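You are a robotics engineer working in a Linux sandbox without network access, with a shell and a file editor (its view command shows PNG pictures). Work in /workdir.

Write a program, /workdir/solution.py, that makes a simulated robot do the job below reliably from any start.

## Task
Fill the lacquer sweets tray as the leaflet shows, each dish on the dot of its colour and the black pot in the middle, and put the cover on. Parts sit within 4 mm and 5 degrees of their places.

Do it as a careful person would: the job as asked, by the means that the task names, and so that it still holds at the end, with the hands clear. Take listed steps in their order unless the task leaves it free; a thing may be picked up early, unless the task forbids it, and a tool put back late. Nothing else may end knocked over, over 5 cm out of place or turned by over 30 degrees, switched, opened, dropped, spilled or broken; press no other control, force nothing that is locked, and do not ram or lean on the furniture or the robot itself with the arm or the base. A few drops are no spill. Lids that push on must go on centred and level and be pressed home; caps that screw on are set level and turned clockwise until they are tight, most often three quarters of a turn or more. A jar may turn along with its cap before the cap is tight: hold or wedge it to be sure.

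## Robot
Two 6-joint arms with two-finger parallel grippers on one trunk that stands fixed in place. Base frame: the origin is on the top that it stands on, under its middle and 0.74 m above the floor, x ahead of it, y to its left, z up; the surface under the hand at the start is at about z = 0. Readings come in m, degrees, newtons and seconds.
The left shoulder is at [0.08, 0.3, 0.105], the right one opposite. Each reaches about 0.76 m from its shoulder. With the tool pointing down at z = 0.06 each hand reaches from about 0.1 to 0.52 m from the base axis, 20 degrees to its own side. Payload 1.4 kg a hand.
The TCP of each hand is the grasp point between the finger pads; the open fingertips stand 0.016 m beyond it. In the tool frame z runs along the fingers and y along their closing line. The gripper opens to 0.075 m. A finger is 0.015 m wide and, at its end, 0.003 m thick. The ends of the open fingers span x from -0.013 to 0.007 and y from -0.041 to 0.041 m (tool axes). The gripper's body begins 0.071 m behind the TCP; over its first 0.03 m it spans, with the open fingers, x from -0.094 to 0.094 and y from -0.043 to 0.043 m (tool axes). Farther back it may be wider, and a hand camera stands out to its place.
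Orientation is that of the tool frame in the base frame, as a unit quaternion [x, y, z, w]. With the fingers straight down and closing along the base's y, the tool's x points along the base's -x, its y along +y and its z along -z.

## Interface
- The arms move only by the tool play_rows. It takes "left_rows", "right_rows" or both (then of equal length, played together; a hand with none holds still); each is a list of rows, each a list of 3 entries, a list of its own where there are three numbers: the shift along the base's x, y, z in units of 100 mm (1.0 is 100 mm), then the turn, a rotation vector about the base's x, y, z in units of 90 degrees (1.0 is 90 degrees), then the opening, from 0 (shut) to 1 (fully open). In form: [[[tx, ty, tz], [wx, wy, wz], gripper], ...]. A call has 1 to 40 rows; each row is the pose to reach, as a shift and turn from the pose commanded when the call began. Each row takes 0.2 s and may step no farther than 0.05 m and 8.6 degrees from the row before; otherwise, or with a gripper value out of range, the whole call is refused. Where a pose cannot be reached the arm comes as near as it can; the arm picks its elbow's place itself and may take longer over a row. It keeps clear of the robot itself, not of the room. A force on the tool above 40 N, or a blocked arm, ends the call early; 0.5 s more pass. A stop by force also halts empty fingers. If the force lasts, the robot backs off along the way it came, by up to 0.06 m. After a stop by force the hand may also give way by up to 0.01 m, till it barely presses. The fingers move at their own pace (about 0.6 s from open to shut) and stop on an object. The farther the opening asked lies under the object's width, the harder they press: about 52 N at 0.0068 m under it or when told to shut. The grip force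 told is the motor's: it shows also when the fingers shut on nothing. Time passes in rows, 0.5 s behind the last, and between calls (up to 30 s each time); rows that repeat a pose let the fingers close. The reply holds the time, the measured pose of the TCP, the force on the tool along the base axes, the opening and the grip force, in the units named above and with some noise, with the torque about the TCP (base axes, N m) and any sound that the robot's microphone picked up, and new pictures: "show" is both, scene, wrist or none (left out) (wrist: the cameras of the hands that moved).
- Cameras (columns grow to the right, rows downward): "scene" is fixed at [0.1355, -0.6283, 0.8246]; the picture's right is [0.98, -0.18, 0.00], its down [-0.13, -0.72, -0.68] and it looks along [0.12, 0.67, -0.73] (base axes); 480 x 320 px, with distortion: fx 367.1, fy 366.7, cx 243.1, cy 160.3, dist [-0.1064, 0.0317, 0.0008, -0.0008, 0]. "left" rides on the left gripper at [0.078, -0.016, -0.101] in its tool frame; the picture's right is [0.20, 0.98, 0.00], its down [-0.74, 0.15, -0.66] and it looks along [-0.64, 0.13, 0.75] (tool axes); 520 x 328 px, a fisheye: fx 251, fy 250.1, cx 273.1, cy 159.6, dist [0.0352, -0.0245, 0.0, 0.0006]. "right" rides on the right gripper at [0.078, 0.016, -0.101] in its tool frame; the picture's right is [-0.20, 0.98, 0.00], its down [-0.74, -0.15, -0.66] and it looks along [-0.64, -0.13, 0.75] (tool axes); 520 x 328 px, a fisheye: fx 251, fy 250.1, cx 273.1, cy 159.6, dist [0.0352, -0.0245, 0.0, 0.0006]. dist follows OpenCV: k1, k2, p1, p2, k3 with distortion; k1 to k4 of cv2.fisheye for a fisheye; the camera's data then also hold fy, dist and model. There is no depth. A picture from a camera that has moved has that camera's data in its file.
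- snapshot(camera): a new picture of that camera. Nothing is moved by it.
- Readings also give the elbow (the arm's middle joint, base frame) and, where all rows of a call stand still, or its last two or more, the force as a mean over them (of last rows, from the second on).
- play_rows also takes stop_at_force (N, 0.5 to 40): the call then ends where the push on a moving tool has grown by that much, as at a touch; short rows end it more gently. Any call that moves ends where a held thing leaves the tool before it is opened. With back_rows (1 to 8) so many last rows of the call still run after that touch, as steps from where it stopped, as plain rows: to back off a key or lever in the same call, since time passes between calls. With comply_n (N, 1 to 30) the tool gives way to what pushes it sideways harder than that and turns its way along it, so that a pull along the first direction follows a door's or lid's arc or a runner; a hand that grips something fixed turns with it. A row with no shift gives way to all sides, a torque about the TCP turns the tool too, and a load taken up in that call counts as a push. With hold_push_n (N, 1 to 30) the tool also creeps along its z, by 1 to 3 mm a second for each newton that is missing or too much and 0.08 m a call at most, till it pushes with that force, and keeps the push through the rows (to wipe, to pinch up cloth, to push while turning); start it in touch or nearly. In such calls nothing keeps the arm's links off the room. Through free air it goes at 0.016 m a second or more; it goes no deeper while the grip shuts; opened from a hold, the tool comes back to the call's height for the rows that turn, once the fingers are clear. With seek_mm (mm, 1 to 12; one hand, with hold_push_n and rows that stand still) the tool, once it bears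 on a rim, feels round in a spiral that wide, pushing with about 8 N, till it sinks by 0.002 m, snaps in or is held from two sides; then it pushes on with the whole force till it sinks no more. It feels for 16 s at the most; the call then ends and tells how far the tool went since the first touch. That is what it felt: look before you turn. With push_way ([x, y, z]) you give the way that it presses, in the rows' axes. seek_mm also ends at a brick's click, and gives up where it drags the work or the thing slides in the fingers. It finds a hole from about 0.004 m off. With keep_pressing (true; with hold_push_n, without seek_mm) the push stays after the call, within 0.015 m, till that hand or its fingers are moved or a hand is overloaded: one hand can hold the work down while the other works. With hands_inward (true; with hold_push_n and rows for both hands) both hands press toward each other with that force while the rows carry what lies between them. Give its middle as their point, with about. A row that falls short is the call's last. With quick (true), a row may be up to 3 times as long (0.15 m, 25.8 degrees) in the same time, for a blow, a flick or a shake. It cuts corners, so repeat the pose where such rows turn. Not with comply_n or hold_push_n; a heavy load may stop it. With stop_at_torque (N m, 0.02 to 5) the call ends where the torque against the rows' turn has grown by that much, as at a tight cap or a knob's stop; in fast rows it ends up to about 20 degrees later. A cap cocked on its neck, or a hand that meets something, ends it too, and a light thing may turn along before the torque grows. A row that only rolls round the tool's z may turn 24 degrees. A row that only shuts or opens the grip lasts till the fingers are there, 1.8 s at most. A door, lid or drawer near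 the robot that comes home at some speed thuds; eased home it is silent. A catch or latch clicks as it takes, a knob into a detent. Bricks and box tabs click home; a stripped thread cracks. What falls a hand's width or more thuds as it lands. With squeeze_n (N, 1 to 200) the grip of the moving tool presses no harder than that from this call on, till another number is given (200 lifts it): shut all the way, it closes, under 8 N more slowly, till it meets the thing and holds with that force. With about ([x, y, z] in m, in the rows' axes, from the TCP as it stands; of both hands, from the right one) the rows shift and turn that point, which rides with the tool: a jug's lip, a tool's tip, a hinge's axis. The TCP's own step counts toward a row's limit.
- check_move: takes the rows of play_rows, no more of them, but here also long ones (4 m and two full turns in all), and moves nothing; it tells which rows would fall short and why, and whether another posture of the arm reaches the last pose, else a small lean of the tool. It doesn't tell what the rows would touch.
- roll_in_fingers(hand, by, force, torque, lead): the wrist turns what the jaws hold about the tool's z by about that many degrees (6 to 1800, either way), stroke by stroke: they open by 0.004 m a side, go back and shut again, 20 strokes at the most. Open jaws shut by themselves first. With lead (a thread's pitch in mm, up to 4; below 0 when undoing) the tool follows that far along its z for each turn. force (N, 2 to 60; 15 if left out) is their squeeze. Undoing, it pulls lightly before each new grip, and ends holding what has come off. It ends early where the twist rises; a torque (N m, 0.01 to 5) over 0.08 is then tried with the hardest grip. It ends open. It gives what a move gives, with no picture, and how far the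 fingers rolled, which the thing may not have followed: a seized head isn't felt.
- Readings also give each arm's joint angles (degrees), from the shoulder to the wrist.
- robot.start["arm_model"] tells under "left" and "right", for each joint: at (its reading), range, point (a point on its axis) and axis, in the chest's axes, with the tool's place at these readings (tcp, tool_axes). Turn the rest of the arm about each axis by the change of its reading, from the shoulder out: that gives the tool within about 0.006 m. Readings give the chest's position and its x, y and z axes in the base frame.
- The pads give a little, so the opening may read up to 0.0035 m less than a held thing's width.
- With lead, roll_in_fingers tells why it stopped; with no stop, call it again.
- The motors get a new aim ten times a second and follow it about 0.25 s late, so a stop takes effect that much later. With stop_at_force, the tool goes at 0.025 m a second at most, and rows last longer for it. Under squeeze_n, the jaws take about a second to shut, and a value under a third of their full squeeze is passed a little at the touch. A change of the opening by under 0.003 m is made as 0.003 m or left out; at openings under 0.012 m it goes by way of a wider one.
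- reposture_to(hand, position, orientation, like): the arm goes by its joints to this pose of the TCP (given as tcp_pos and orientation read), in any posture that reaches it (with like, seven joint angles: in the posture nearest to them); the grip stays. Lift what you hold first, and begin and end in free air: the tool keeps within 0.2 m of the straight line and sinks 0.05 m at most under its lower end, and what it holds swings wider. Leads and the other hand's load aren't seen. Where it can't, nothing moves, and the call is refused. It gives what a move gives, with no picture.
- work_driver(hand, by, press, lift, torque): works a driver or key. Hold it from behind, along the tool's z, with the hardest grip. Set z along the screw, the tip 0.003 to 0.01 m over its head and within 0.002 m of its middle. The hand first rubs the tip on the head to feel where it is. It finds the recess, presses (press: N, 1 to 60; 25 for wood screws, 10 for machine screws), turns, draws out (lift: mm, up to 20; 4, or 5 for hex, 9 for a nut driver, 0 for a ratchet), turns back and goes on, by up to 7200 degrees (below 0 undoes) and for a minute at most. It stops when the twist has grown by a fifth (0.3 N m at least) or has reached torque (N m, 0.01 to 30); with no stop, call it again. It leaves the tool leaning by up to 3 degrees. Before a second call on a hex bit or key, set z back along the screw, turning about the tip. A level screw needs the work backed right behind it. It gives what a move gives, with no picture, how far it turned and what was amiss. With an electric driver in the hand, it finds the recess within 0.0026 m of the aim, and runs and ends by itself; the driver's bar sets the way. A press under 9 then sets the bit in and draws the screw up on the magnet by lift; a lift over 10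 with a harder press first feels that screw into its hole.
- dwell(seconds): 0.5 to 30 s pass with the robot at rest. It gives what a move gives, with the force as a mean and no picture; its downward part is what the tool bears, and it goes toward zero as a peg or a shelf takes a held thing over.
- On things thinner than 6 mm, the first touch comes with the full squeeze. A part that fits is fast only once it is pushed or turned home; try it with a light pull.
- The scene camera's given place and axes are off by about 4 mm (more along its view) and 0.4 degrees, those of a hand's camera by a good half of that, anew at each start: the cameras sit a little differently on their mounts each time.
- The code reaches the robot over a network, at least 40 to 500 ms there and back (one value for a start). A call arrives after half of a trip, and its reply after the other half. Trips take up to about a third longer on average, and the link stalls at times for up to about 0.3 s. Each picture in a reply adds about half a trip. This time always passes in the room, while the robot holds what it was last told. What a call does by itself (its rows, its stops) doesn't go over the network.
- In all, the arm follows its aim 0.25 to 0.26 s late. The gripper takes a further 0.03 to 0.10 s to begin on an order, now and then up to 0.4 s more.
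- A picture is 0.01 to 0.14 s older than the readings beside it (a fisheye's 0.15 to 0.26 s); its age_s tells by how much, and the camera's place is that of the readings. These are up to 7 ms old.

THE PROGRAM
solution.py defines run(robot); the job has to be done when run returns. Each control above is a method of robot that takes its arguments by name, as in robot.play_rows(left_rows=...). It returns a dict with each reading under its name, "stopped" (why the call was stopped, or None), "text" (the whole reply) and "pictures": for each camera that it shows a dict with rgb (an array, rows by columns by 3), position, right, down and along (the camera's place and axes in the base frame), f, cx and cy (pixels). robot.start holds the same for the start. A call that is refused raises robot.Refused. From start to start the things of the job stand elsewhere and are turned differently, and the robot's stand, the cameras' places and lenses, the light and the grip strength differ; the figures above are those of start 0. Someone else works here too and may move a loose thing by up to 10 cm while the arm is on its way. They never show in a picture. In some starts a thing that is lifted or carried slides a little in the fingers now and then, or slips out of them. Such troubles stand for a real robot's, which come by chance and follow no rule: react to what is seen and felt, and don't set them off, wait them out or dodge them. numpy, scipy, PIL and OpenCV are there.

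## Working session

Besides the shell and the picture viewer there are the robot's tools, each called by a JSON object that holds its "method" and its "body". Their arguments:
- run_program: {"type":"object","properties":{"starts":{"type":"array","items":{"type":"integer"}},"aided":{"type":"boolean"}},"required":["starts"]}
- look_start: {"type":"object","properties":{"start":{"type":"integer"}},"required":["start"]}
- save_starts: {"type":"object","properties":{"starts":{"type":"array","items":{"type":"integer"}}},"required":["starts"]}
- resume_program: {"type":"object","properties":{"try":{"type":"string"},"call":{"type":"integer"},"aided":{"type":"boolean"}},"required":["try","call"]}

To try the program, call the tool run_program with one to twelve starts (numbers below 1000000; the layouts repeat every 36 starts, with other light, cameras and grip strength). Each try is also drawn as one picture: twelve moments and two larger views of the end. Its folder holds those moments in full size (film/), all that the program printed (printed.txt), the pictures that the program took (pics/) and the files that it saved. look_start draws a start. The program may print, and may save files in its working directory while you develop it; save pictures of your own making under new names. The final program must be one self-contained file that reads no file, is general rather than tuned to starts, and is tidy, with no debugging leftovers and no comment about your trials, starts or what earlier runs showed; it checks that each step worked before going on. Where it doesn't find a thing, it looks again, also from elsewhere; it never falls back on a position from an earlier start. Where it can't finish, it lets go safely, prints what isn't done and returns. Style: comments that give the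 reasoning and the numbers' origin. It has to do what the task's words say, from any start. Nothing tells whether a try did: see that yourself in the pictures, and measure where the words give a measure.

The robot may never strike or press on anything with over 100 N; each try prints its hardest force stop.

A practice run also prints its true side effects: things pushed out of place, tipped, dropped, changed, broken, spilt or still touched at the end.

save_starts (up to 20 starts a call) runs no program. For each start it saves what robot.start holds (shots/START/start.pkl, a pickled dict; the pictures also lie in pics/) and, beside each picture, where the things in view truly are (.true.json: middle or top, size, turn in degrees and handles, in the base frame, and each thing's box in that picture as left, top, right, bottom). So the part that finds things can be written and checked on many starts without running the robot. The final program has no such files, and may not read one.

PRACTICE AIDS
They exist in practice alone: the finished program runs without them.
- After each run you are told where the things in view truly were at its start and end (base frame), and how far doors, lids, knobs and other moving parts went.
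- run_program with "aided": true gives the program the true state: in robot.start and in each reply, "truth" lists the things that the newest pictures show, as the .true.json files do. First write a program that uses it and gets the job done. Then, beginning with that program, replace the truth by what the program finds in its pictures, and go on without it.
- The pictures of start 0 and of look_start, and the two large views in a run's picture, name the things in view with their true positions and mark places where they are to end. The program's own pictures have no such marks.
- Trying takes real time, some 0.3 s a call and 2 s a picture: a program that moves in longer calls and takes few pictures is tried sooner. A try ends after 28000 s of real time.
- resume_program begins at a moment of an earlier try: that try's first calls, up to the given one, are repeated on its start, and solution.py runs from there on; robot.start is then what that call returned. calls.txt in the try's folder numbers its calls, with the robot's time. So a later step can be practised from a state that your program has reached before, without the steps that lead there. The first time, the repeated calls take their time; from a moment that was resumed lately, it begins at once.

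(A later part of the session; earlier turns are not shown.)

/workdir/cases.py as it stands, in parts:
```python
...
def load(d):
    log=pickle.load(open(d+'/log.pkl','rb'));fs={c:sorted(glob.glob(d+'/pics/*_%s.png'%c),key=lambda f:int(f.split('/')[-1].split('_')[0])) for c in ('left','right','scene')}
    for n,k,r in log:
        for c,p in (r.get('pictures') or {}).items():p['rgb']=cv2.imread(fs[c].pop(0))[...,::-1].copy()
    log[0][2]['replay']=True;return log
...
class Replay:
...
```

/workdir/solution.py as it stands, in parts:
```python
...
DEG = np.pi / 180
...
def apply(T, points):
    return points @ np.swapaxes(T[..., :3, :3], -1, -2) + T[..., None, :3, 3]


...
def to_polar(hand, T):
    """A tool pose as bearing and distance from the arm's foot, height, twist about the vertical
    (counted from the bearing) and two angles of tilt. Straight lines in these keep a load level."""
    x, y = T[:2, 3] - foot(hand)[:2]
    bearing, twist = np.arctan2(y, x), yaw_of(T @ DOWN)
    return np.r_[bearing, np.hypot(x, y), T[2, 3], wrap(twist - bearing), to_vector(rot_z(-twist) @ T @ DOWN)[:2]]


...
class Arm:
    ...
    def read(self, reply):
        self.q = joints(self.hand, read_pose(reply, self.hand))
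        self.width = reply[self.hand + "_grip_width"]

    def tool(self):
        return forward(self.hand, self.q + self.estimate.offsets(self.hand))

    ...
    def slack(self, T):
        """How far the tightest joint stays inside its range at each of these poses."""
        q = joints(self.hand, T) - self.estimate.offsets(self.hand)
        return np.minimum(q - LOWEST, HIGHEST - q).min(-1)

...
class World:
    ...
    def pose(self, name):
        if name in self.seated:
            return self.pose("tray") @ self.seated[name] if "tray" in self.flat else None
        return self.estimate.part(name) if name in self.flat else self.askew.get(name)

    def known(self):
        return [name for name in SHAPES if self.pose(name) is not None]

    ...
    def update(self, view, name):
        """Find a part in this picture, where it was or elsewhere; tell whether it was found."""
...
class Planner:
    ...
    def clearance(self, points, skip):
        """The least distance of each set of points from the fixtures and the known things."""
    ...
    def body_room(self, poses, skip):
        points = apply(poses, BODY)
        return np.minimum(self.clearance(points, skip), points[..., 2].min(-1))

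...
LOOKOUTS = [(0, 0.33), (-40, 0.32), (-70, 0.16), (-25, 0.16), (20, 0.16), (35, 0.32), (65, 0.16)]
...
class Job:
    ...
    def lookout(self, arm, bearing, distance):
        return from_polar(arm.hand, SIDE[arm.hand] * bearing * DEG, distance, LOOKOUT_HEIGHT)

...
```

```bash
cd /workdir && cat shim.py build.sh show.sh cases.py dev.py mont.py t13.py t19.py; ls runs
```

```text
# ======== development shim
import pickle, time, traceback
NAME={'lacquer sweets tray':'tray','melon seed pot':'pot','lacquer cover':'cover','leaflet':'leaflet',**{c+' sweets dish':c for c in DOTS}}
def _f(v):return '['+' '.join('%5.1f'%x for x in v)+']'
def _md(T):v=to_vector(T);return _f(v[:3]/DEG)+_f(v[3:]*1e3)
class Rec:
    def __init__(s,robot):s.r=robot;s.start=robot.start;s.Refused=robot.Refused;s.log=[('start',{},robot.start)];s.truth={};s.t=0;s.note(robot.start)
    def note(s,r):
        for t in r.get('truth') or []:
            if t['name'] in NAME:s.truth[NAME[t['name']]]=t
        s.t=r.get('t',s.t);s.last=r
    def __getattr__(s,n):
        def call(**k):
            r=getattr(s.r,n)(**k);s.log.append((n,k,r));s.note(r);return r
        return call
REC=None;VERB=True
def say(*a):print('%3d %5.0f'%(len(REC.log)-1,REC.t),*a,flush=True)
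def _tp(n):
    t=REC.truth.get(n);return None if t is None else shift(t['centre'][0],t['centre'][1],t['foot_top_z'][0])@rot_z(t['yaw']*DEG)
def _wrap(cls,name,before=None,after=None):
    f=getattr(cls,name)
    def g(s,*a,**k):
        if before:before(s,*a,**k)
        r=f(s,*a,**k)
        if after:after(s,r,*a,**k)
        return r
    setattr(cls,name,g)
def _fit(f):return 'NONE' if f is None else 'sup %.2f amt %3.0f match %.2f'%(f.support,f.amount,f.match)
def _true(n):
    if n in REC.truth and 'tray' in REC.truth:
        T=inv(_tp('tray')@seat(n))@_tp(n);return 'TRUE '+_md(T@nearest_turn(n,T,np.eye(4)))[19:]+' yaw %.0f tilt %s'%(yaw_of(T@nearest_turn(n,T,np.eye(4)))/DEG,REC.truth[n]['tilt'])
    return ''
_wrap(Planner,'choose',after=lambda s,r,n,a:say('== pick',n,r[0].hand,'tilt %.0f lean %.0f'%(tilt_of(r[2]@DOWN)/DEG,gap(r[1],r[2])[1]/DEG),'at',_f(s.world.pose(n)[:3,3]*1e3),'q',_f(joints(r[0].hand,s.world.pose(n)@r[1])/DEG)))
_wrap(Job,'insert',before=lambda s,arm,*a:say('== insert',arm.held))
_wrap(Job,'set_down',before=lambda s,arm,*a:say('== set down',arm.held))
_wrap(Job,'survey',after=lambda s,r:say('survey',*['%s%s'%(n,_f(s.world.pose(n)[:2,3]*1e3)) if s.world.pose(n) is not None else n+' MISSING' for n in SHAPES]))
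_fih=fit_in_hand
def fit_in_hand(v,n,tool,T,fresh):
    r=_fih(v,n,tool,T,fresh);say('   in hand',_fit(r)[:16],_md(inv(tool)@r.pose@inv(T)@tool));return r
def _tr(s,r,v,n,e=None):
    say('   glance' if GL else '   track',n,_fit(r),'' if r is None else _md(inv(s.pose(n) if e is None else e)@v.pose@r.pose))
GL=[]
_wrap(World,'in_seat',after=lambda s,r,v,n,p:say('   in seat',n,_fit(r),'' if r is None else _md(inv(s.pose('tray')@p)@v.pose@r.pose)))
_wrap(World,'glance',before=lambda *a:GL.append(1),after=lambda *a:GL.clear())
_wrap(World,'track',after=_tr)
_wrap(World,'lay',before=lambda s,n,T:n in s.flat and say('   RELAID',n,_md(inv(s.pose(n))@T)))
def _pl(s,r,poses,pace=0,pause=0,**o):
    if r or o:say('   play',s.hand,o,'stopped:',r,'width %.1f'%(s.width*1e3),'F',_f(REC.last[s.hand+'_ft_force']),_md(inv(poses[-1])@s.tool()) if len(poses) else '')
_wrap(Arm,'play',after=_pl)
def _se(s,r,goal,tol,*a,**k):
    if tol<.002:say('   settled',_md(inv(s.within_reach([goal])[0])@s.tool()),'F',_f(REC.last[s.hand+'_ft_force']))
_wrap(Arm,'settle',after=_se)
def _co(s,r,arm,n,planned):
    if n=='tray' and arm.held:
        T=inv(r@seat(arm.held))@arm.tool()@inv(arm.grasp());say('   held vs seat',_md(T@nearest_turn(arm.held,T,np.eye(4))),_true(arm.held))
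_wrap(Job,'confirm',after=_co)
_wrap(Job,'inspect',after=lambda s,r,arm,n,*a:say('** inspect',n,'seated' if n in s.world.seated else 'NOT SEATED',_true(n)))
class Abort(BaseException):pass
def _lim(s):
    if s.surveys>=3:raise Abort('too many surveys')
_wrap(Job,'survey',before=_lim)
def run(robot):
    global REC,JOB
    REC=Rec(robot);t0=time.time()
    try:JOB=Job(REC);JOB.do()
    except (Exception,Abort):print(traceback.format_exc())
    finally:
        print('cpu %.0f real %.0f'%(time.process_time(),time.time()-t0))
        if not isinstance(robot.start.get('replay'),bool):
            for n,k,r in REC.log:
                r.pop('text',0)
                for p in (r.get('pictures') or {}).values():p.pop('rgb',0)
            pickle.dump(REC.log,open('log.pkl','wb'))
#!/bin/sh
# build.sh dev | final
cd /workdir; if [ "$1" = final ]; then cat parts/*.py > solution.py; else cat parts/*.py shim.py > solution.py; fi
python3 -c "import ast;ast.parse(open('solution.py').read())" && wc -l solution.py
#!/bin/sh
# brief view of a run's print
grep -v -e glance -e settled -e 'in hand' -e '  track' -e 'held vs' -e 'stopped: None' "$@" | cut -c1-190
# cases.py <run dir>...: replay a run with its own solution.py; store per snapshot the program's belief after using the picture
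import sys,pickle,numpy as np,io,contextlib,glob,cv2
def load(d):
    log=pickle.load(open(d+'/log.pkl','rb'));fs={c:sorted(glob.glob(d+'/pics/*_%s.png'%c),key=lambda f:int(f.split('/')[-1].split('_')[0])) for c in ('left','right','scene')}
    for n,k,r in log:
        for c,p in (r.get('pictures') or {}).items():p['rgb']=cv2.imread(fs[c].pop(0))[...,::-1].copy()
    log[0][2]['replay']=True;return log
class Done(BaseException):pass
class Replay:
    class Refused(Exception):pass
    def __init__(s,log,hook):s.log=log;s.i=0;s.start=log[0][2];s.hook=hook
    def __getattr__(s,n):
        def call(**k):
            s.hook(s.i);s.i+=1
            if s.i>=len(s.log) or s.log[s.i][0]!=n:raise Done
            return s.log[s.i][2]
        return call
for d in sys.argv[1:] if __name__=='__main__' else []:
    d,_,lim=d.partition(':');log=load(d)[:int(lim or 9999)];G={};exec(open(d+'/solution.py').read(),G);out={}
    def hook(i):
        if log[i][0]=='snapshot' and log[i][1]['camera']!='scene':
            J=G['JOB'];h=log[i][1]['camera'];arm=J.arms[h=='right'];cam=J.estimate.camera(h,arm.q);w=J.world
            out[i]=dict(hand=h,pic=log[i][2]['pictures'][h],truth=dict(G['REC'].truth),width=arm.width,mount=J.estimate.mounts[h],cam=cam,held=arm.held,held_seen=arm.held_seen,
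                poses={n:w.pose(n) for n in w.known()},seated=dict(w.seated),flat=set(w.flat))
    try:
        with contextlib.redirect_stdout(io.StringIO()):G['run'](Replay(log,hook))
    except Done:pass
    pickle.dump(out,open(d+'/cases.pkl','wb'));print(d,len(out),max(out),len(log))
import glob,pickle,time,sys
for _f in sorted(glob.glob('/workdir/parts/*.py')): exec(compile(open(_f).read(),_f,'exec'))
from mont import mont
np.set_printoptions(precision=2,suppress=True,linewidth=170,sign=' ',floatmode='fixed')
NAME={'lacquer sweets tray':'tray','melon seed pot':'pot','lacquer cover':'cover','leaflet':'leaflet',**{c+' sweets dish':c for c in DOTS}}
def tposes(things): return {NAME[t['name']]:shift(t['centre'][0],t['centre'][1],t['foot_top_z'][0])@rot_z(t['yaw']*DEG) for t in things if t['name'] in NAME}
def toolpose(r,h):
    T=shift(*r[h+'_tcp_pos']);T[:3,:3]=Rotation.from_quat(r[h+'_orientation']).as_matrix();return T
def draw(view,items,s=2,gamma=.7):
    im=cv2.resize((255*np.clip(view.rgb[...,::-1]/255,0,1)**gamma).astype(np.uint8),None,fx=s,fy=s,interpolation=cv2.INTER_CUBIC)
    o=cv2.resize(view.open,None,fx=s,fy=s)>.5;im[cv2.Canny(o.astype(np.uint8)*255,1,1)>0]=(255,0,255)
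    for sh,T,*c in items:
        e=sh.edges;p=apply(T,e['point']);k=(e.facing(inv(T)[:3,3])>.03)&view.shows(p,[])
        for u in view.project(p[k]): cv2.circle(im,tuple((((u+.5)*s-.5)*16).astype(int)),12,c[0] if c else (255,255,0),-1,cv2.LINE_AA,4)
    return im
def mmdeg(v): return np.r_[v[:3]/DEG,v[3:]*1e3]
def cases(d): return pickle.load(open(glob.glob('/workdir/runs/%03d_start*/cases.pkl'%d)[0] if isinstance(d,int) else '/workdir/runs/%s/cases.pkl'%d,'rb'))
def cview(c):
    v=View(c['pic']);v.pose=c['cam'];v.hand=c['hand']
    for sign in (-1,1): v.open[v.mask(finger(c['width'],sign),inv(c['mount']),4)]=0
    v.open[v.rays[...,1]>.36]=0
    return v.classify()
def cshow(c,names=('tray',),s=1.5,marks=True):
    v=cview(c);it=[(SHAPES[n],inv(v.pose)@c['poses'][n],(0,255,0)) for n in names if n in c['poses']]+([(SHAPES[c['held']],c['held_seen'])] if c['held'] else [])
    return draw(v,it if marks else [],s)
def cworld(c):
    est=Estimate({});w=World(est)
    for n,T in c['poses'].items():
        if n in c['seated']:w.seated[n]=c['seated'][n]
        elif n in c['flat']:w.lay(n,T)
        else:w.askew[n]=T
    return w
def fs(f):return 'NONE' if f is None else 'sup %.2f amt %3.0f m %.2f'%(f.support,f.amount,f.match)
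import sys,cv2,numpy as np
def mont(ims,cols,scale=1,out='/workdir/v/m.png'):
    ims=[cv2.imread(i) if isinstance(i,str) else i for i in ims]
    h=max(i.shape[0] for i in ims);w=max(i.shape[1] for i in ims)
    ims=[cv2.copyMakeBorder(i,0,h-i.shape[0],0,w-i.shape[1],0) for i in ims]
    while len(ims)%cols: ims.append(ims[0]*0)
    m=np.vstack([np.hstack(ims[i:i+cols]) for i in range(0,len(ims),cols)])
    cv2.imwrite(out,cv2.resize(m,None,fx=scale,fy=scale,interpolation=cv2.INTER_CUBIC if scale>1 else cv2.INTER_AREA))
if __name__=='__main__': mont(sys.argv[3:],int(sys.argv[1]),float(sys.argv[2]))
# planner dry run on the true layouts
exec(open('dev.py').read())
import json
class Fake:
    def __init__(s,st):s.start=st
    def reposture_to(s,**k):return s.start
def truth(i):
    d={}
    for f in glob.glob('shots/%d/pics/*.true.json'%i): d.update(tposes(json.load(open(f))['things']))
    return d
def setup(i,rng=None):
    st=pickle.load(open('shots/%d/start.pkl'%i,'rb'));rb=Fake(st);tp=truth(i)
    est=Estimate({h:inv(read_pose(st,h))@View(st['pictures'][h]).read for h in HANDS});arms=[Arm(rb,h,est) for h in HANDS];w=World(est)
    for n,T in tp.items():
        if n=='leaflet': w.askew[n]=T@shift(y=-.0965)
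        else: w.lay(n,T)
    if rng is not None:
        for k in (0,18): est.x[k:k+6]=rng.normal(size=6)*est.STEADY
    return w,arms,Planner(w,arms)
def goto(pl,arm,T):
    way=pl.way(arm,T);arm.q=joints(arm.hand,way[-1])-arm.estimate.offsets(arm.hand);return way
def dry(w,arms,pl):
    out=''
    for n in STEPS:
        if w.pose(n) is None: out+=' ?'+n;continue
        out+=' |'
        for k in range(4):
            try:
                arm,pick,g=pl.choose(n,[]);P=w.pose(n)
                goto(pl,arm,arm.raised(P@pick,max(EMPTY_FLOOR,GRIPS[n].top+.035)));arm.q=joints(arm.hand,arm.within_reach([shift(z=.03)@P@pick])[0])-arm.estimate.offsets(arm.hand)
                arm.held=n;arm.held_seen=inv(arm.estimate.mount(arm.hand))@inv(g);w.forget(n)
                out+=' %s%d'%(arm.hand[0],round(to_vector(rot_z(-yaw_of(g@DOWN))@g@DOWN)[1]/DEG))+('L%d'%round(gap(pick,g)[1]/DEG) if gap(pick,g)[1]>.01 else '')
                c=pl.seat_costs(arm,n,g[None],0)[0]
                S=pl.seats(n)[c.argmin()] if np.isfinite(c.min()) else pl.spot_for(arm)
                way=goto(pl,arm,shift(z=.06)@S@g);lean=max(tilt_of(T@inv(g)) for T in way)/DEG
                if lean>20: out+='(%d)'%lean
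                arm.held=None
                if np.isfinite(c.min()): w.seated[n]=seat(n);break
                w.lay(n,S)
            except Setback as e:
                out+=' FAIL %s: %s'%(n,e);w.forget(n)
                for a in arms:a.held=None
                break
    return out
if __name__=='__main__':
  for i in (map(int,sys.argv[1:]) if sys.argv[1:] else range(36)):
    t0=time.time();o=dry(*setup(i));print('%2d %2.0fs'%(i,time.time()-t0),o,flush=True)
exec(open('dev.py').read());C=cases('013_start3')
def carry(c):
    v=cview(c)
    if c['held']:
        v.carried=[(SHAPES[c['held']],c['held_seen'])]
        for s in SHAPES[c['held']].screens:v.open[v.mask(s,c['held_seen'],2)]=0
    return v
ims=[]
for i in (297,301,415,427):
    c=C[i];c['poses'].update({k:C[295]['poses'][k] for k in C[295]['poses'] if k!='cover'});v=carry(c);w=cworld(dict(c,flat={'tray'}));T=inv(v.pose)@w.pose('tray');f=w.fit(v,'tray',T,T,spread(2,6,15,6));print(fs(f),mmdeg(to_vector(inv(T)@f.pose)))
    if i==297:ims.append(draw(v,[(s,f.pose@p) for s,p,_ in w.model('tray')[1]],1.5))
C=cases('013_start0');ims.append(cshow(C[200],()));c=C[200];print(to_polar('right',c['cam']@inv(c['mount'])),c['poses'].keys())
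mont(ims,2)
002_start1
004_start0
005_start0
006_start14
007_start10
007_start13
007_start15
007_start2
007_start20
007_start23
007_start25
007_start27
007_start31
007_start34
007_start5
008_start15
008_start25
008_start31
009_start16
010_start16
011_start0
012_start0
013_start0
013_start3
```

```bash
cd /workdir && python3 t19.py; ./show.sh runs/013_start0/printed.txt | tail -50
```

```text
sup 0.35 amt  77 m 0.20 [ 0.46  0.14 -0.19 -2.04  1.52  3.29]
sup 0.34 amt  76 m 0.23 [ 0.05 -0.02 -0.01 -2.46  0.81  2.43]
sup 0.31 amt  68 m 0.22 [-0.12 -0.41 -0.33 -3.49 -0.87  3.39]
sup 0.44 amt 124 m 0.21 [ 0.63 -0.69 -0.29 -3.40  0.32  1.40]
[ 0.47  0.15  0.14 -0.64  0.01 -0.06] dict_keys(['red', 'yellow', 'green', 'orange', 'white', 'pot', 'cover', 'tray', 'leaflet'])
 76   159 == pick red left tilt 0 lean 0 at [189.8 208.7   0.0] q [-45.0 -16.0 138.6  57.4   0.0  42.6]
 85   175 == insert red
101   198    in seat red sup 0.90 amt 131 match 0.38 [  0.1   0.1   0.4][ -0.3   0.7   0.3]
101   198 ** inspect red seated TRUE [ -1.0  -0.1   0.5] yaw 1 tilt 0
101   198 == pick orange left tilt 0 lean 0 at [447.2 312.8   0.0] q [  4.1  36.1  77.0  66.9  -0.0 -22.2]
110   215 == insert orange
128   242    in seat orange sup 0.89 amt 136 match 0.36 [  0.3  -0.1  -0.6][  0.3  -0.6  -0.7]
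128   242 ** inspect orange seated TRUE [ -0.0  -1.1   0.5] yaw 0 tilt 0
128   242 == pick green left tilt 0 lean 0 at [299.5 315.8   0.0] q [ -5.9  -4.4 129.3  55.1   0.0  92.7]
138   260 == insert green
155   287    in seat green sup 0.86 amt 127 match 0.49 [  0.1  -0.1   0.4][ -1.4   0.7   0.6]
155   287 ** inspect green seated TRUE [ -1.5   0.0   0.5] yaw 1 tilt 0
155   287 == pick white left tilt 0 lean 0 at [187.0 414.8   0.0] q [ 52.6 -14.1 137.2  56.8  -0.0 -51.0]
164   304 == insert white
181   331    in seat white sup 0.95 amt 145 match 0.47 [  0.0   0.1  -0.5][  0.6   0.6  -0.1]
181   331 ** inspect white seated TRUE [ -0.2   0.3   0.5] yaw 0 tilt 0
181   331 == pick blue left tilt 5 lean 0 at [ 74.4 -158.4   0.0] q [-91.2  47.4  57.0  73.5   4.5  64.3]
blue: the fingers did not get to the grip
197   363 == pick blue right tilt 5 lean 0 at [ 74.3 -158.4   0.0] q [ 76.0 -24.8 143.2  58.5   3.9  51.3]
blue: the blue is no longer there
blue: no clear way
blue: no clear way
blue: no clear way
blue: no clear way
blue: no clear way
blue: no clear way
blue: no clear way
blue: no clear way
blue: no clear way
blue: no clear way
blue: no clear way
blue: no clear way
Traceback (most recent call last):
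  File "solution.py", line 1614, in run
    try:JOB=Job(REC);JOB.do()
                     ~~~~~~^^
  File "solution.py", line 1541, in do
    self.park(arm)
    ~~~~~~~~~^^^^^
  File "solution.py", line 1331, in park
    self.follow(arm, self.lookout(arm, *LOOKOUTS[-1]))
    ~~~~~~~~~~~^^^^^^^^^^^^^^^^^^^^^^^^^^^^^^^^^^^^^^^
  File "solution.py", line 1325, in follow
    stopped = arm.play(self.planner.way(arm, goal))
                       ~~~~~~~~~~~~~~~~^^^^^^^^^^^
  File "solution.py", line 1290, in way
    raise Setback("no clear way")
<run_path>.Setback: no clear way

cpu 56 real 559
```

```bash
cd /workdir && ./show.sh runs/013_start3/printed.txt | tail -90
```

```text
 57   121 == pick red left tilt 10 lean 0 at [323.9 207.7   0.0] q [-17.0   4.8 118.6  59.4  -9.6 -106.3]
 66   140    play left {} stopped: stopped in row 5 (left hand): the held thing left the tool; the commanded pose is now the measured one width 40.6 F [ -1.4  -0.6  -2.2] [ -0.1   0.1  -0.2]
red: stopped in row 5 (left hand): the held thing left the tool; the commanded pose is now the measured one
 66   140 == insert red
 82   165    in seat red NONE 
red: the red does not show in the tray
 86   172 == pick red left tilt 20 lean 0 at [327.8 208.1   0.0] q [-22.3   8.8 114.2  64.5 -18.6 -112.3]
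 97   193 == insert red
114   220    in seat red sup 0.90 amt 132 match 0.49 [ -0.0   0.0   0.4][ -0.7   0.5   0.5]
114   220 ** inspect red seated TRUE [ -0.0  -0.2   0.5] yaw 0 tilt 0
114   220 == pick orange left tilt 0 lean 0 at [409.9 345.2   0.0] q [ 11.4  26.9  91.3  61.8  -0.0 -37.7]
118   229    RELAID orange [ -0.0   0.5  -0.4][-37.4 -71.5  -1.1]
orange: the orange has moved
118   229 == pick orange left tilt 25 lean 0 at [439.8 269.6   0.0] q [ -8.7  18.6 102.7  44.7 -20.9 -54.9]
128   246 == set down orange
135   258 == pick orange left tilt 0 lean 0 at [441.6 421.2   0.0] q [ 11.9  30.0  86.7  63.3   0.0  91.0]
145   279 == insert orange
162   305    in seat orange sup 0.91 amt 139 match 0.43 [  0.1   0.2   0.2][  0.5   0.2  -0.6]
162   305 ** inspect orange seated TRUE [  1.0  -0.2   0.5] yaw 0 tilt 0
162   305 == pick green left tilt 0 lean 0 at [502.1 218.2   0.0] q [ -5.4  42.5  66.4  71.1  -0.0 -87.8]
172   326 == insert green
188   350    in seat green sup 0.87 amt 126 match 0.46 [  0.0   0.3   0.4][ -0.9   0.1  -0.0]
188   350 ** inspect green seated TRUE [ -1.1  -0.4   0.5] yaw 0 tilt 0
188   350 == pick white left tilt 15 lean 0 at [239.7 385.6   0.0] q [  2.9 -23.8 147.6  51.1 -14.1 110.1]
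197   368 == insert white
198   371    play left {} stopped: stopped in row 4 (left hand): the held thing left the tool; the commanded pose is now the measured one width 20.9 F [  2.5   0.7  -0.1] [ 11.6   0.5 -36.0]
white: stopped in row 4 (left hand): the held thing left the tool; the commanded pose is now the measured one
201   378 == pick white left tilt 25 lean 0 at [279.7 389.9   0.0] q [ 20.7 -18.6 140.9  33.1  -4.8 -10.3]
211   395 == insert white
229   423    in seat white sup 0.95 amt 143 match 0.52 [ -0.0  -0.2  -0.3][  0.8   0.8  -0.2]
229   423 ** inspect white seated TRUE [  1.6   0.4   0.5] yaw 0 tilt 0
229   423 == pick blue right tilt 0 lean 0 at [145.3 -163.8   0.0] q [ 43.5 -24.0 143.6  60.4   0.0  90.4]
239   446 == insert blue
257   476    in seat blue sup 0.75 amt 108 match 0.37 [  0.0   0.3   0.7][ -1.0   0.3  -0.5]
257   476 ** inspect blue seated TRUE [ -0.0   0.1   0.5] yaw 1 tilt 0
257   476 == pick pot right tilt 15 lean 0 at [514.4 -92.7   0.0] q [ 24.8  54.2  39.3  75.1   9.9  40.6]
268   497 == insert pot
285   520    in seat pot sup 0.64 amt  35 match 0.40 [  0.0  -0.1  -0.9][  0.4  -0.5  -0.0]
285   520 ** inspect pot seated TRUE [  0.0   0.0   0.5] yaw -1 tilt 0
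285   520 == pick cover right tilt 5 lean 0 at [423.2 -307.2   0.0] q [ -6.9  30.2  75.7  77.8  -3.4  43.3]
295   538 == insert cover
cover: the tray is no longer there
299   549 == insert cover
cover: the tray is no longer there
303   561 == insert cover
cover: the tray is no longer there
307   573 == insert cover
cover: the tray is no longer there
311   585 == insert cover
cover: the tray is no longer there
315   597 == insert cover
cover: the tray is no longer there
319   609 == insert cover
cover: the tray is no longer there
356   681    play right {} stopped: stopped in row 5 (right hand): the held thing left the tool; the commanded pose is now the measured one width 0.0 F [  1.3   1.8   1.1] [ -0.1   0.0  16.3
cover: stopped in row 5 (right hand): the held thing left the tool; the commanded pose is now the measured one
398   755 survey red[405.9 -15.2] yellow[377.4  35.6] green[319.2  36.2] orange[289.5 -13.8] blue[318.0 -64.6] white[376.2 -65.2] pot[347.7 -14.5] cover MISSING tray[347.7 -14.5] leaflet[620
404   774 == pick cover right tilt 5 lean 0 at [326.4 -155.9  10.1] q [ 24.3  10.3  99.5  67.5  -5.2  -1.8]
413   791 == insert cover
cover: the tray is no longer there
417   801 == insert cover
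cover: the tray is no longer there
421   814 == insert cover
cover: the tray is no longer there
425   825 == insert cover
cover: the tray is no longer there
428   835    play right {} stopped: stopped in row 3 (right hand): the held thing left the tool; the commanded pose is now the measured one width 4.6 F [  0.4  -1.0  -0.7] [ -8.2  -1.0  95.5
cover: stopped in row 3 (right hand): the held thing left the tool; the commanded pose is now the measured one
Traceback (most recent call last):
  File "solution.py", line 1614, in run
    try:JOB=Job(REC);JOB.do()
                     ~~~~~~^^
  File "solution.py", line 1538, in do
    if not self.bring(name):
           ~~~~~~~~~~^^^^^^
  File "solution.py", line 1518, in bring
    self.locate("tray")
    ~~~~~~~~~~~^^^^^^^^
  File "solution.py", line 1393, in locate
    self.survey()
    ~~~~~~~~~~~^^
  File "solution.py", line 1572, in g
    if before:before(s,*a,**k)
              ~~~~~~^^^^^^^^^^
  File "solution.py", line 1609, in _lim
    if s.surveys>=3:raise Abort('too many surveys')
                    ^^^^^^^^^^^^^^^^^^^^^^^^^^^^^^^
<run_path>.Abort: too many surveys

cpu 117 real 1279
```

View /workdir/v/m.png

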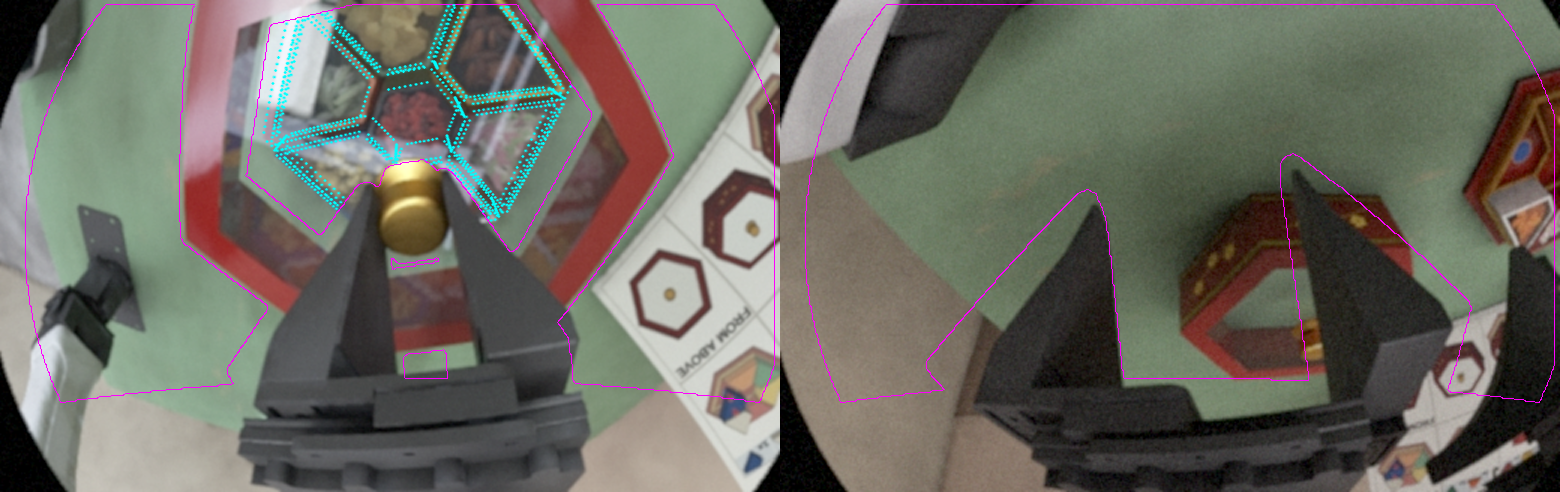

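```bash
cd /workdir && cat > t20.py <<'E'
import cases as C,io,contextlib,numpy as np
np.set_printoptions(precision=3,suppress=True,linewidth=170)
d='runs/013_start0';log=C.load(d);G={};exec(open(d+'/solution.py').read(),G)
for i in range(181,len(log)):
    n,k,r=log[i]
    if n=='play_rows':
        h='left' if 'left_rows' in k else 'right';print(i,h,len(k[h+'_rows']),r[h+'_tcp_pos'],r[h+'_joint angles'],{a:b for a,b in r.items() if 'reach' in a})
    else: print(i,n,k)
try:
    with contextlib.redirect_stdout(io.StringIO()):G['run'](C.Replay(log,lambda i:0))
except C.Done:pass
J=G['JOB'];globals().update(G)
for arm in J.arms:
    print(arm.hand,arm in J.working,to_polar(arm.hand,arm.tool()),arm.held)
    goal=J.lookout(arm,*LOOKOUTS[-1]);P=J.planner
    for T in (arm.tool(),goal): print(P.body_room(T[None],None),P.clearance(apply(T[None],arm.load()),None),arm.slack(T)/DEG)
for n in J.world.known():print(n,J.world.pose(n)[:3,3],n in J.world.flat)
E
python3 t20.py
```

```text
181 snapshot {'camera': 'left'}
182 left 28 [0.1354, -0.1426, 0.1317] [83.9, 44.6, 0.0, 40.2, 86.9, 88.8, -45.8] {'left hand out of reach, approached as far as the arm can': 'row 23 (row 23: the arm would meet the other arm; short by 0.018 m and 9.0 degrees)'}
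183 snapshot {'camera': 'left'}
184 left 15 [0.1731, -0.1333, 0.1283] [78.3, 46.4, 0.0, 37.8, 87.4, 89.6, -32.7] {'left hand out of reach, approached as far as the arm can': 'row 6 (row 6: joint 4 at its end (1 is at the shoulder); short by 0.008 m and 4.0 degrees)'}
185 left 2 [0.1533, -0.1338, 0.1115] [80.3, 44.4, 0.0, 45.2, 83.2, 87.9, -33.9] {}
186 left 2 [0.1525, -0.1325, 0.102] [80.4, 45.1, 0.0, 46.3, 82.7, 88.0, -34.1] {}
187 left 2 [0.1524, -0.1325, 0.102] [80.4, 45.1, 0.0, 46.3, 82.7, 88.0, -34.1] {}
188 snapshot {'camera': 'left'}
189 left 22 [0.2002, -0.1214, 0.1216] [72.9, 48.5, 0.0, 35.5, 88.6, 89.7, -15.1] {'left hand out of reach, approached as far as the arm can': 'row 8 (row 8: joint 4 at its end (1 is at the shoulder); short by 0.009 m and 4.0 degrees)'}
190 left 2 [0.2007, -0.1213, 0.1265] [72.9, 47.3, 0.0, 36.5, 87.8, 89.8, -14.8] {}
191 left 2 [0.2008, -0.1213, 0.1266] [72.9, 47.3, 0.0, 36.5, 87.8, 89.8, -14.8] {}
192 left 2 [0.201, -0.1216, 0.1278] [72.9, 46.8, 0.0, 37.0, 87.4, 89.7, -14.8] {}
193 left 40 [0.2036, -0.121, 0.1292] [72.4, 46.8, 0.0, 36.6, 87.5, 89.8, -13.6] {'left hand out of reach, approached as far as the arm can': 'row 2 (row 2: joint 4 at its end (1 is at the shoulder); short by 0.005 m and 2.0 degrees)'}
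194 left 31 [0.0987, -0.1394, 0.0597] [88.1, 41.2, 0.0, 62.6, 71.5, 86.0, -54.4] {}
195 left 2 [0.0994, -0.1433, 0.0632] [88.0, 41.9, 0.0, 60.7, 72.4, 86.0, -54.5] {'left hand out of reach, approached as far as the arm can': 'row 1 (row 1: the arm would meet the other arm; short by 0.007 m and 1.0 degrees)'}
196 left 2 [0.1019, -0.1372, 0.0623] [88.0, 41.8, 0.0, 61.1, 73.4, 86.8, -54.5] {}
197 left 2 [0.102, -0.1353, 0.0626] [88.0, 41.7, 0.0, 61.2, 73.8, 86.8, -54.7] {}
198 left 39 [0.231, -0.0725, 0.1557] [68.7, 36.0, 0.0, 49.3, 87.7, 89.0, -37.7] {'left hand out of reach, approached as far as the arm can': 'row 8 (row 8: joint 4 at its end (1 is at the shoulder); short by 0.009 m and 2.0 degrees)'}
199 right 17 [0.1909, -0.2319, 0.1346] [20.9, -21.0, 0.0, 119.0, 80.3, 92.3, 32.7] {'right hand out of reach, approached as far as the arm can': 'row 10 (row 10: the arm would meet the other arm; short by 0.014 m and 3.0 degrees)'}
200 snapshot {'camera': 'right'}
201 right 20 [0.2335, -0.2497, 0.1528] [21.1, -9.5, 0.0, 107.3, 83.1, 95.4, 0.4] {'right hand out of reach, approached as far as the arm can': 'row 14 (row 14: the arm would meet the other arm; short by 0.003 m and 2.0 degrees)'}
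202 snapshot {'camera': 'right'}
203 right 17 [0.2342, -0.2492, 0.1534] [20.8, -9.6, 0.0, 107.1, 82.9, 94.9, 0.0] {}
204 snapshot {'camera': 'right'}
205 right 21 [0.2626, -0.2338, 0.1556] [21.5, -4.4, 0.0, 101.7, 81.2, 96.1, 6.4] {'right hand out of reach, approached as far as the arm can': 'row 15 (row 15: the arm would meet the other arm; short by 0.023 m and 8.0 degrees)'}
206 snapshot {'camera': 'right'}
207 right 18 [0.3893, -0.262, 0.1603] [4.2, 21.4, 0.0, 70.5, 87.7, 95.0, 40.1] {'right hand out of reach, approached as far as the arm can': 'row 7 (row 7: joint 4 at its end (1 is at the shoulder); short by 0.01 m and 4.0 degrees)'}
208 snapshot {'camera': 'right'}
209 right 31 [0.3992, -0.2657, 0.1594] [3.1, 22.8, 0.0, 68.6, 87.6, 94.8, 42.7] {'right hand out of reach, approached as far as the arm can': 'row 1 (row 1: joint 4 at its end (1 is at the shoulder); short by 0.013 m and 4.0 degrees)'}
210 snapshot {'camera': 'right'}
211 right 31 [0.4095, -0.2691, 0.1574] [2.2, 24.5, 0.0, 66.6, 87.7, 94.8, 45.8] {'right hand out of reach, approached as far as the arm can': 'row 1 (row 1: joint 4 at its end (1 is at the shoulder); short by 0.013 m and 4.0 degrees)'}
212 left 40 [0.2313, -0.0757, 0.1558] [68.8, 36.6, 0.0, 48.1, 88.0, 88.8, -38.6] {'left hand out of reach, approached as far as the arm can': 'row 1 (row 1: joint 4 at its end (1 is at the shoulder); short by 0.021 m and 6.0 degrees)'}
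213 left 4 [0.2146, -0.0408, 0.1541] [68.6, 25.5, 0.0, 65.9, 81.1, 89.3, -29.1] {}
214 snapshot {'camera': 'left'}
215 left 31 [0.1877, -0.1061, 0.1557] [76.0, 38.9, 0.0, 44.4, 87.9, 89.3, -38.6] {'left hand out of reach, approached as far as the arm can': 'row 4 (row 4: joint 4 at its end (1 is at the shoulder); short by 0.025 m and 6.0 degrees)'}
216 snapshot {'camera': 'left'}
217 left 24 [0.1829, -0.114, 0.1543] [77.0, 40.0, 0.0, 42.9, 87.8, 89.2, -40.3] {'left hand out of reach, approached as far as the arm can': 'row 1 (row 1: joint 4 at its end (1 is at the shoulder); short by 0.019 m and 5.0 degrees)'}
218 snapshot {'camera': 'left'}
219 left 31 [0.1838, -0.1207, 0.1537] [77.1, 41.2, 0.0, 41.0, 87.8, 89.1, -41.4] {'left hand out of reach, approached as far as the arm can': 'row 1 (row 1: joint 4 at its end (1 is at the shoulder); short by 0.018 m and 4.0 degrees)'}
220 snapshot {'camera': 'left'}
221 left 40 [0.1827, -0.1286, 0.1521] [77.6, 42.3, 0.0, 39.5, 87.5, 89.1, -43.7] {'left hand out of reach, approached as far as the arm can': 'row 1 (row 1: joint 4 at its end (1 is at the shoulder); short by 0.022 m and 5.0 degrees)'}
222 snapshot {'camera': 'left'}
223 left 40 [0.1824, -0.1364, 0.1505] [78.0, 44.1, 0.0, 36.7, 88.2, 88.9, -46.2] {'left hand out of reach, approached as far as the arm can': 'row 1 (row 1: joint 4 at its end (1 is at the shoulder); short by 0.02 m and 5.0 degrees)'}
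224 left 13 [0.0214, 0.0741, 0.1505] [101.1, -7.4, 0.0, 104.7, 76.3, 101.1, 37.9] {'left hand out of reach, approached as far as the arm can': "row 11 (row 11: the arm would meet the robot's body; short by 0.009 m and 2.0 degrees)"}
225 snapshot {'camera': 'left'}
left True [-1.75   0.236  0.151  0.719  0.042 -0.208] None
[-0.025] [-0.023] 10.791913776295242
[0.121] [0.105] 3.126255008555702
right False [ 0.068  0.349  0.164 -0.797 -0.021 -0.075] None
[0.136] [0.057] -0.6475358517078851
[0.121] [0.105] 4.043814866503722
red [0.414 0.096 0.007] False
yellow [0.382 0.144 0.007] False
green [0.324 0.141 0.007] False
orange [0.298 0.088 0.007] False
white [0.388 0.044 0.007] False
pot [0.561 0.138 0.   ] True
cover [ 0.407 -0.204  0.   ] True
tray [0.356 0.092 0.   ] True
leaflet [0.61 0.06 0.  ] False
```

```bash
cd /workdir && grep -e 'in hand' -e '==' -e 'left the tool' runs/013_start3/printed.txt | awk '{ if ($3=="in") { s=$0; gsub(/[\[\]]/," ",s); n=split(s,a," "); m=0; for(i=n-5;i<=n;i++){v=a[i]<0?-a[i]:a[i]; if(v>m)m=v}; if (m>0.8) print $0 } else print substr($0,1,60) }' | grep -v '^[a-z]' | head -90; ls runs/013_start3; grep -i -A8 'side eff' runs/013_start3/*.txt | head -30
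```

```text
 32    50 == pick yellow left tilt 5 lean 0 at [155.4 -32.7 
 42   100    in hand sup 0.88 amt 105 [  0.3  -0.6   0.3][ -0.1  -1.3  -0.4]
 42   100 == insert yellow
 57   121 == pick red left tilt 10 lean 0 at [323.9 207.7   
 66   140    play left {} stopped: stopped in row 5 (left ha
 66   140 == insert red
 73   152    in hand sup 0.09 amt  11 [  0.1   7.4  -0.1][  0.2  -0.3  18.3]
 75   155    in hand sup 0.27 amt  31 [ -0.1  -0.6   0.0][ -3.2  -0.1  17.0]
 79   160    in hand sup 0.44 amt  51 [ -0.1   0.2   0.0][  5.1   0.2   3.1]
 86   172 == pick red left tilt 20 lean 0 at [327.8 208.1   
 97   193    in hand sup 0.43 amt  53 [ -0.2  -1.6   1.3][ -0.1  -0.6  -1.3]
 97   193 == insert red
114   220 == pick orange left tilt 0 lean 0 at [409.9 345.2 
118   229 == pick orange left tilt 25 lean 0 at [439.8 269.6
128   246    in hand sup 0.70 amt  85 [ -0.1  -0.8   0.8][ -2.0   0.9   2.9]
128   246 == set down orange
135   258 == pick orange left tilt 0 lean 0 at [441.6 421.2 
145   279    in hand sup 0.94 amt  91 [ -0.9  -0.4  -0.4][ -0.8  -1.1  -0.1]
145   279 == insert orange
162   305 == pick green left tilt 0 lean 0 at [502.1 218.2  
172   326    in hand sup 0.61 amt  73 [  0.0  -0.5   0.7][ -1.5   0.1   1.4]
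172   326 == insert green
188   350 == pick white left tilt 15 lean 0 at [239.7 385.6 
197   368    in hand sup 0.89 amt  93 [  0.1   0.9   0.3][ -1.0  -0.4  -1.0]
197   368 == insert white
198   371    play left {} stopped: stopped in row 4 (left ha
201   378 == pick white left tilt 25 lean 0 at [279.7 389.9 
211   395    in hand sup 0.68 amt  68 [ -0.9  -1.2  -0.3][ -0.7  -0.8   0.7]
211   395 == insert white
229   423 == pick blue right tilt 0 lean 0 at [145.3 -163.8 
239   446    in hand sup 0.73 amt  71 [  0.4  -1.0   0.2][  0.1   0.9   0.1]
239   446 == insert blue
257   476 == pick pot right tilt 15 lean 0 at [514.4 -92.7  
268   497    in hand sup 0.92 amt  47 [  0.0   1.6   0.5][ -0.3   0.0  -0.2]
268   497 == insert pot
285   520 == pick cover right tilt 5 lean 0 at [423.2 -307.2
295   538    in hand sup 0.87 amt 101 [  0.1  -0.4  -0.0][  1.0   0.4   0.9]
295   538 == insert cover
299   549 == insert cover
303   561 == insert cover
305   567    in hand sup 0.85 amt  98 [  0.2   0.1  -1.0][ -0.6   0.0   4.2]
307   573 == insert cover
311   585 == insert cover
315   597    in hand sup 0.70 amt  81 [  0.3   0.3  -0.7][ -0.5  -0.0   6.1]
315   597 == insert cover
319   609 == insert cover
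331   632    in hand sup 0.62 amt  71 [  0.8  -8.4   0.8][  2.2   0.1   1.0]
333   635    in hand sup 0.69 amt  81 [ -1.6  -1.3  -0.4][ -0.7   0.9   0.0]
335   639    in hand sup 0.82 amt  97 [  0.6  15.8   0.0][ -3.9  -0.4  -0.6]
353   675    in hand sup 0.95 amt 113 [ -0.2  -2.0  -2.2][ -0.7  -0.3   6.6]
356   681    play right {} stopped: stopped in row 5 (right 
404   774 == pick cover right tilt 5 lean 0 at [326.4 -155.9
413   791 == insert cover
417   801    in hand sup 0.73 amt  83 [ -0.1   0.5  -1.2][ -0.2  -0.0   5.7]
417   801 == insert cover
419   807    in hand sup 0.84 amt  98 [  0.5  -0.1  -0.2][ -0.3  -0.1   3.1]
421   814 == insert cover
425   825    in hand sup 0.71 amt  84 [ -0.1   0.3  -0.6][ -0.5  -0.0   7.1]
425   825 == insert cover
427   831    in hand sup 0.73 amt  86 [  0.1   1.6   0.1][  0.6  -0.1   0.4]
428   835    play right {} stopped: stopped in row 3 (right 
calls.txt
cases.pkl
film
film.png
log.pkl
pics
printed.txt
solution.py
```

```bash
cd /workdir && sed -n '/ 76   159/,/101   198 \*\*/p' runs/013_start0/printed.txt | cut -c1-170; sed -n 76,103p runs/013_start0/calls.txt | cut -c1-120
```

```text
 76   159    track tray sup 0.72 amt 167 match 0.60 [ -0.5   0.2  -0.2][ -0.7  -0.2   0.5]
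 76   159    track yellow sup 0.95 amt 152 match 0.50 [  0.7   0.5   0.7][ -1.4   0.6   1.1]
 76   159    in seat yellow sup 0.95 amt 152 match 0.50 [  0.1   0.1   0.5][ -0.3   0.7   0.8]
 76   159 ** inspect yellow seated TRUE [ -0.4  -0.1   0.5] yaw 1 tilt 0
 76   159 == pick red left tilt 0 lean 0 at [189.8 208.7   0.0] q [-45.0 -16.0 138.6  57.4   0.0  42.6]
 78   163    track red sup 0.87 amt 135 match 0.87 [  0.4  -0.3  -0.5][  0.5   0.3   0.4]
 80   167    track red sup 0.91 amt 148 match 0.94 [  0.8   0.1   0.1][  0.8   0.3   1.3]
 82   171    play left {'stop_at_force': 15} stopped: None width 74.6 F [  0.0  -0.4   1.9] [  0.1   0.1  -0.5][  0.1  -0.9  -0.3]
 82   171    settled [  0.1   0.1  -0.5][  0.1  -0.9  -0.3] F [  0.0  -0.4   1.9]
 83   174    play left {'squeeze_n': 30} stopped: None width 55.7 F [ -1.0  -0.3   0.4] 
 85   175    in hand sup 0.84 amt 102 [  0.0  -0.7   0.4][ -0.2  -1.8   0.3]
 85   175 == insert red
 87   179    in hand sup 0.84 amt 102 [  0.1   0.1   0.0][ -0.0  -0.0   0.0]
 87   179    track tray sup 0.62 amt 104 match 0.52 [ -0.1   0.3   0.4][ -4.7  -0.3   2.2]
 87   179    glance pot sup 0.77 amt  50 match 0.77 [ -0.4  -1.1  -2.0][  0.6  -2.2  -2.8]
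 87   179    held vs seat [  1.2  -1.6  -0.1][  6.4   2.0  70.4] TRUE [  4.1   1.7  70.5] yaw 1 tilt 1
 89   183    settled [ -0.0  -0.1   0.0][ -0.9  -0.4   0.1] F [ -6.5   3.4  -2.5]
 90   183    in hand sup 0.77 amt  93 [  0.1   0.1  -0.0][  0.0  -0.0  -0.0]
 90   183    track tray sup 0.67 amt 120 match 0.52 [  0.4   0.0  -0.0][  0.3  -1.2   0.6]
 90   183    glance pot sup 0.83 amt  55 match 0.75 [ -0.4  -1.0  -0.5][  0.0   0.6  -0.4]
 90   183    held vs seat [ -0.0  -0.1   0.2][  0.2   1.1  45.1] TRUE [ -1.9   1.0  44.5] yaw 1 tilt 1
 91   185    settled [  0.2   0.2  -0.1][  0.1  -0.4  -0.3] F [  2.6  -1.4   1.0]
 92   185    in hand sup 0.68 amt  83 [ -0.0   0.0   0.0][  0.0   0.0  -0.0]
 92   185    track tray sup 0.80 amt 119 match 0.52 [  0.8  -0.4   0.1][  0.3  -0.1   0.5]
 92   185    glance pot sup 0.70 amt  48 match 0.76 [ -0.8  -1.0  -0.6][ -0.1  -0.1  -0.1]
 92   185    held vs seat [ -0.3   0.2   0.1][ -0.8   0.3  21.2] TRUE [ -2.0  -0.0  21.5] yaw 1 tilt 1
 96   191    settled [  0.0   0.0  -0.1][  0.3   0.2   0.8] F [ -0.1  -0.8  -3.4]
 97   194    play left {'stop_at_force': 15} stopped: None width 55.7 F [  2.2  -2.6   1.2] [ -0.2  -0.3   0.1][  0.0  -0.2  -2.4]
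 98   194    in hand sup 0.70 amt  85 [  0.0   0.0   0.1][  0.1   0.0  -0.1]
 98   194    track tray sup 0.88 amt 127 match 0.52 [  0.4  -0.1   0.2][ -0.4  -0.3   0.5]
 98   194    held vs seat [  0.2  -0.3  -0.2][  0.5   0.8   0.5] TRUE [ -1.0  -0.1   1.5] yaw 1 tilt 0
101   198    track tray sup 0.64 amt 161 match 0.55 [ -0.0   0.3  -0.1][ -1.2  -0.4   0.6]
101   198    track red sup 0.90 amt 131 match 0.38 [  1.0   1.1   0.7][ -1.8   0.1   0.2]
101   198    in seat red sup 0.90 amt 131 match 0.38 [  0.1   0.1   0.4][ -0.3   0.7   0.3]
101   198 ** inspect red seated TRUE [ -1.0  -0.1   0.5] yaw 1 tilt 0
76 159.7 s snapshot
77 163.2 s play_rows
78 163.5 s snapshot
79 166.6 s play_rows
80 166.9 s snapshot
81 168.7 s play_rows
82 170.8 s play_rows
83 173.8 s play_rows
84 175.4 s play_rows
85 175.7 s snapshot
86 179.2 s play_rows
87 179.6 s snapshot
88 181.7 s play_rows
89 182.9 s play_rows
90 183.2 s snapshot
91 185.4 s play_rows
92 185.8 s snapshot
93 187.7 s play_rows
94 188.9 s play_rows
95 190.1 s play_rows
96 191.4 s play_rows
97 193.5 s play_rows
98 193.8 s snapshot
99 195.8 s play_rows
100 197.9 s play_rows
101 198.2 s snapshot
102 203.3 s play_rows
103 203.7 s snapshot
```

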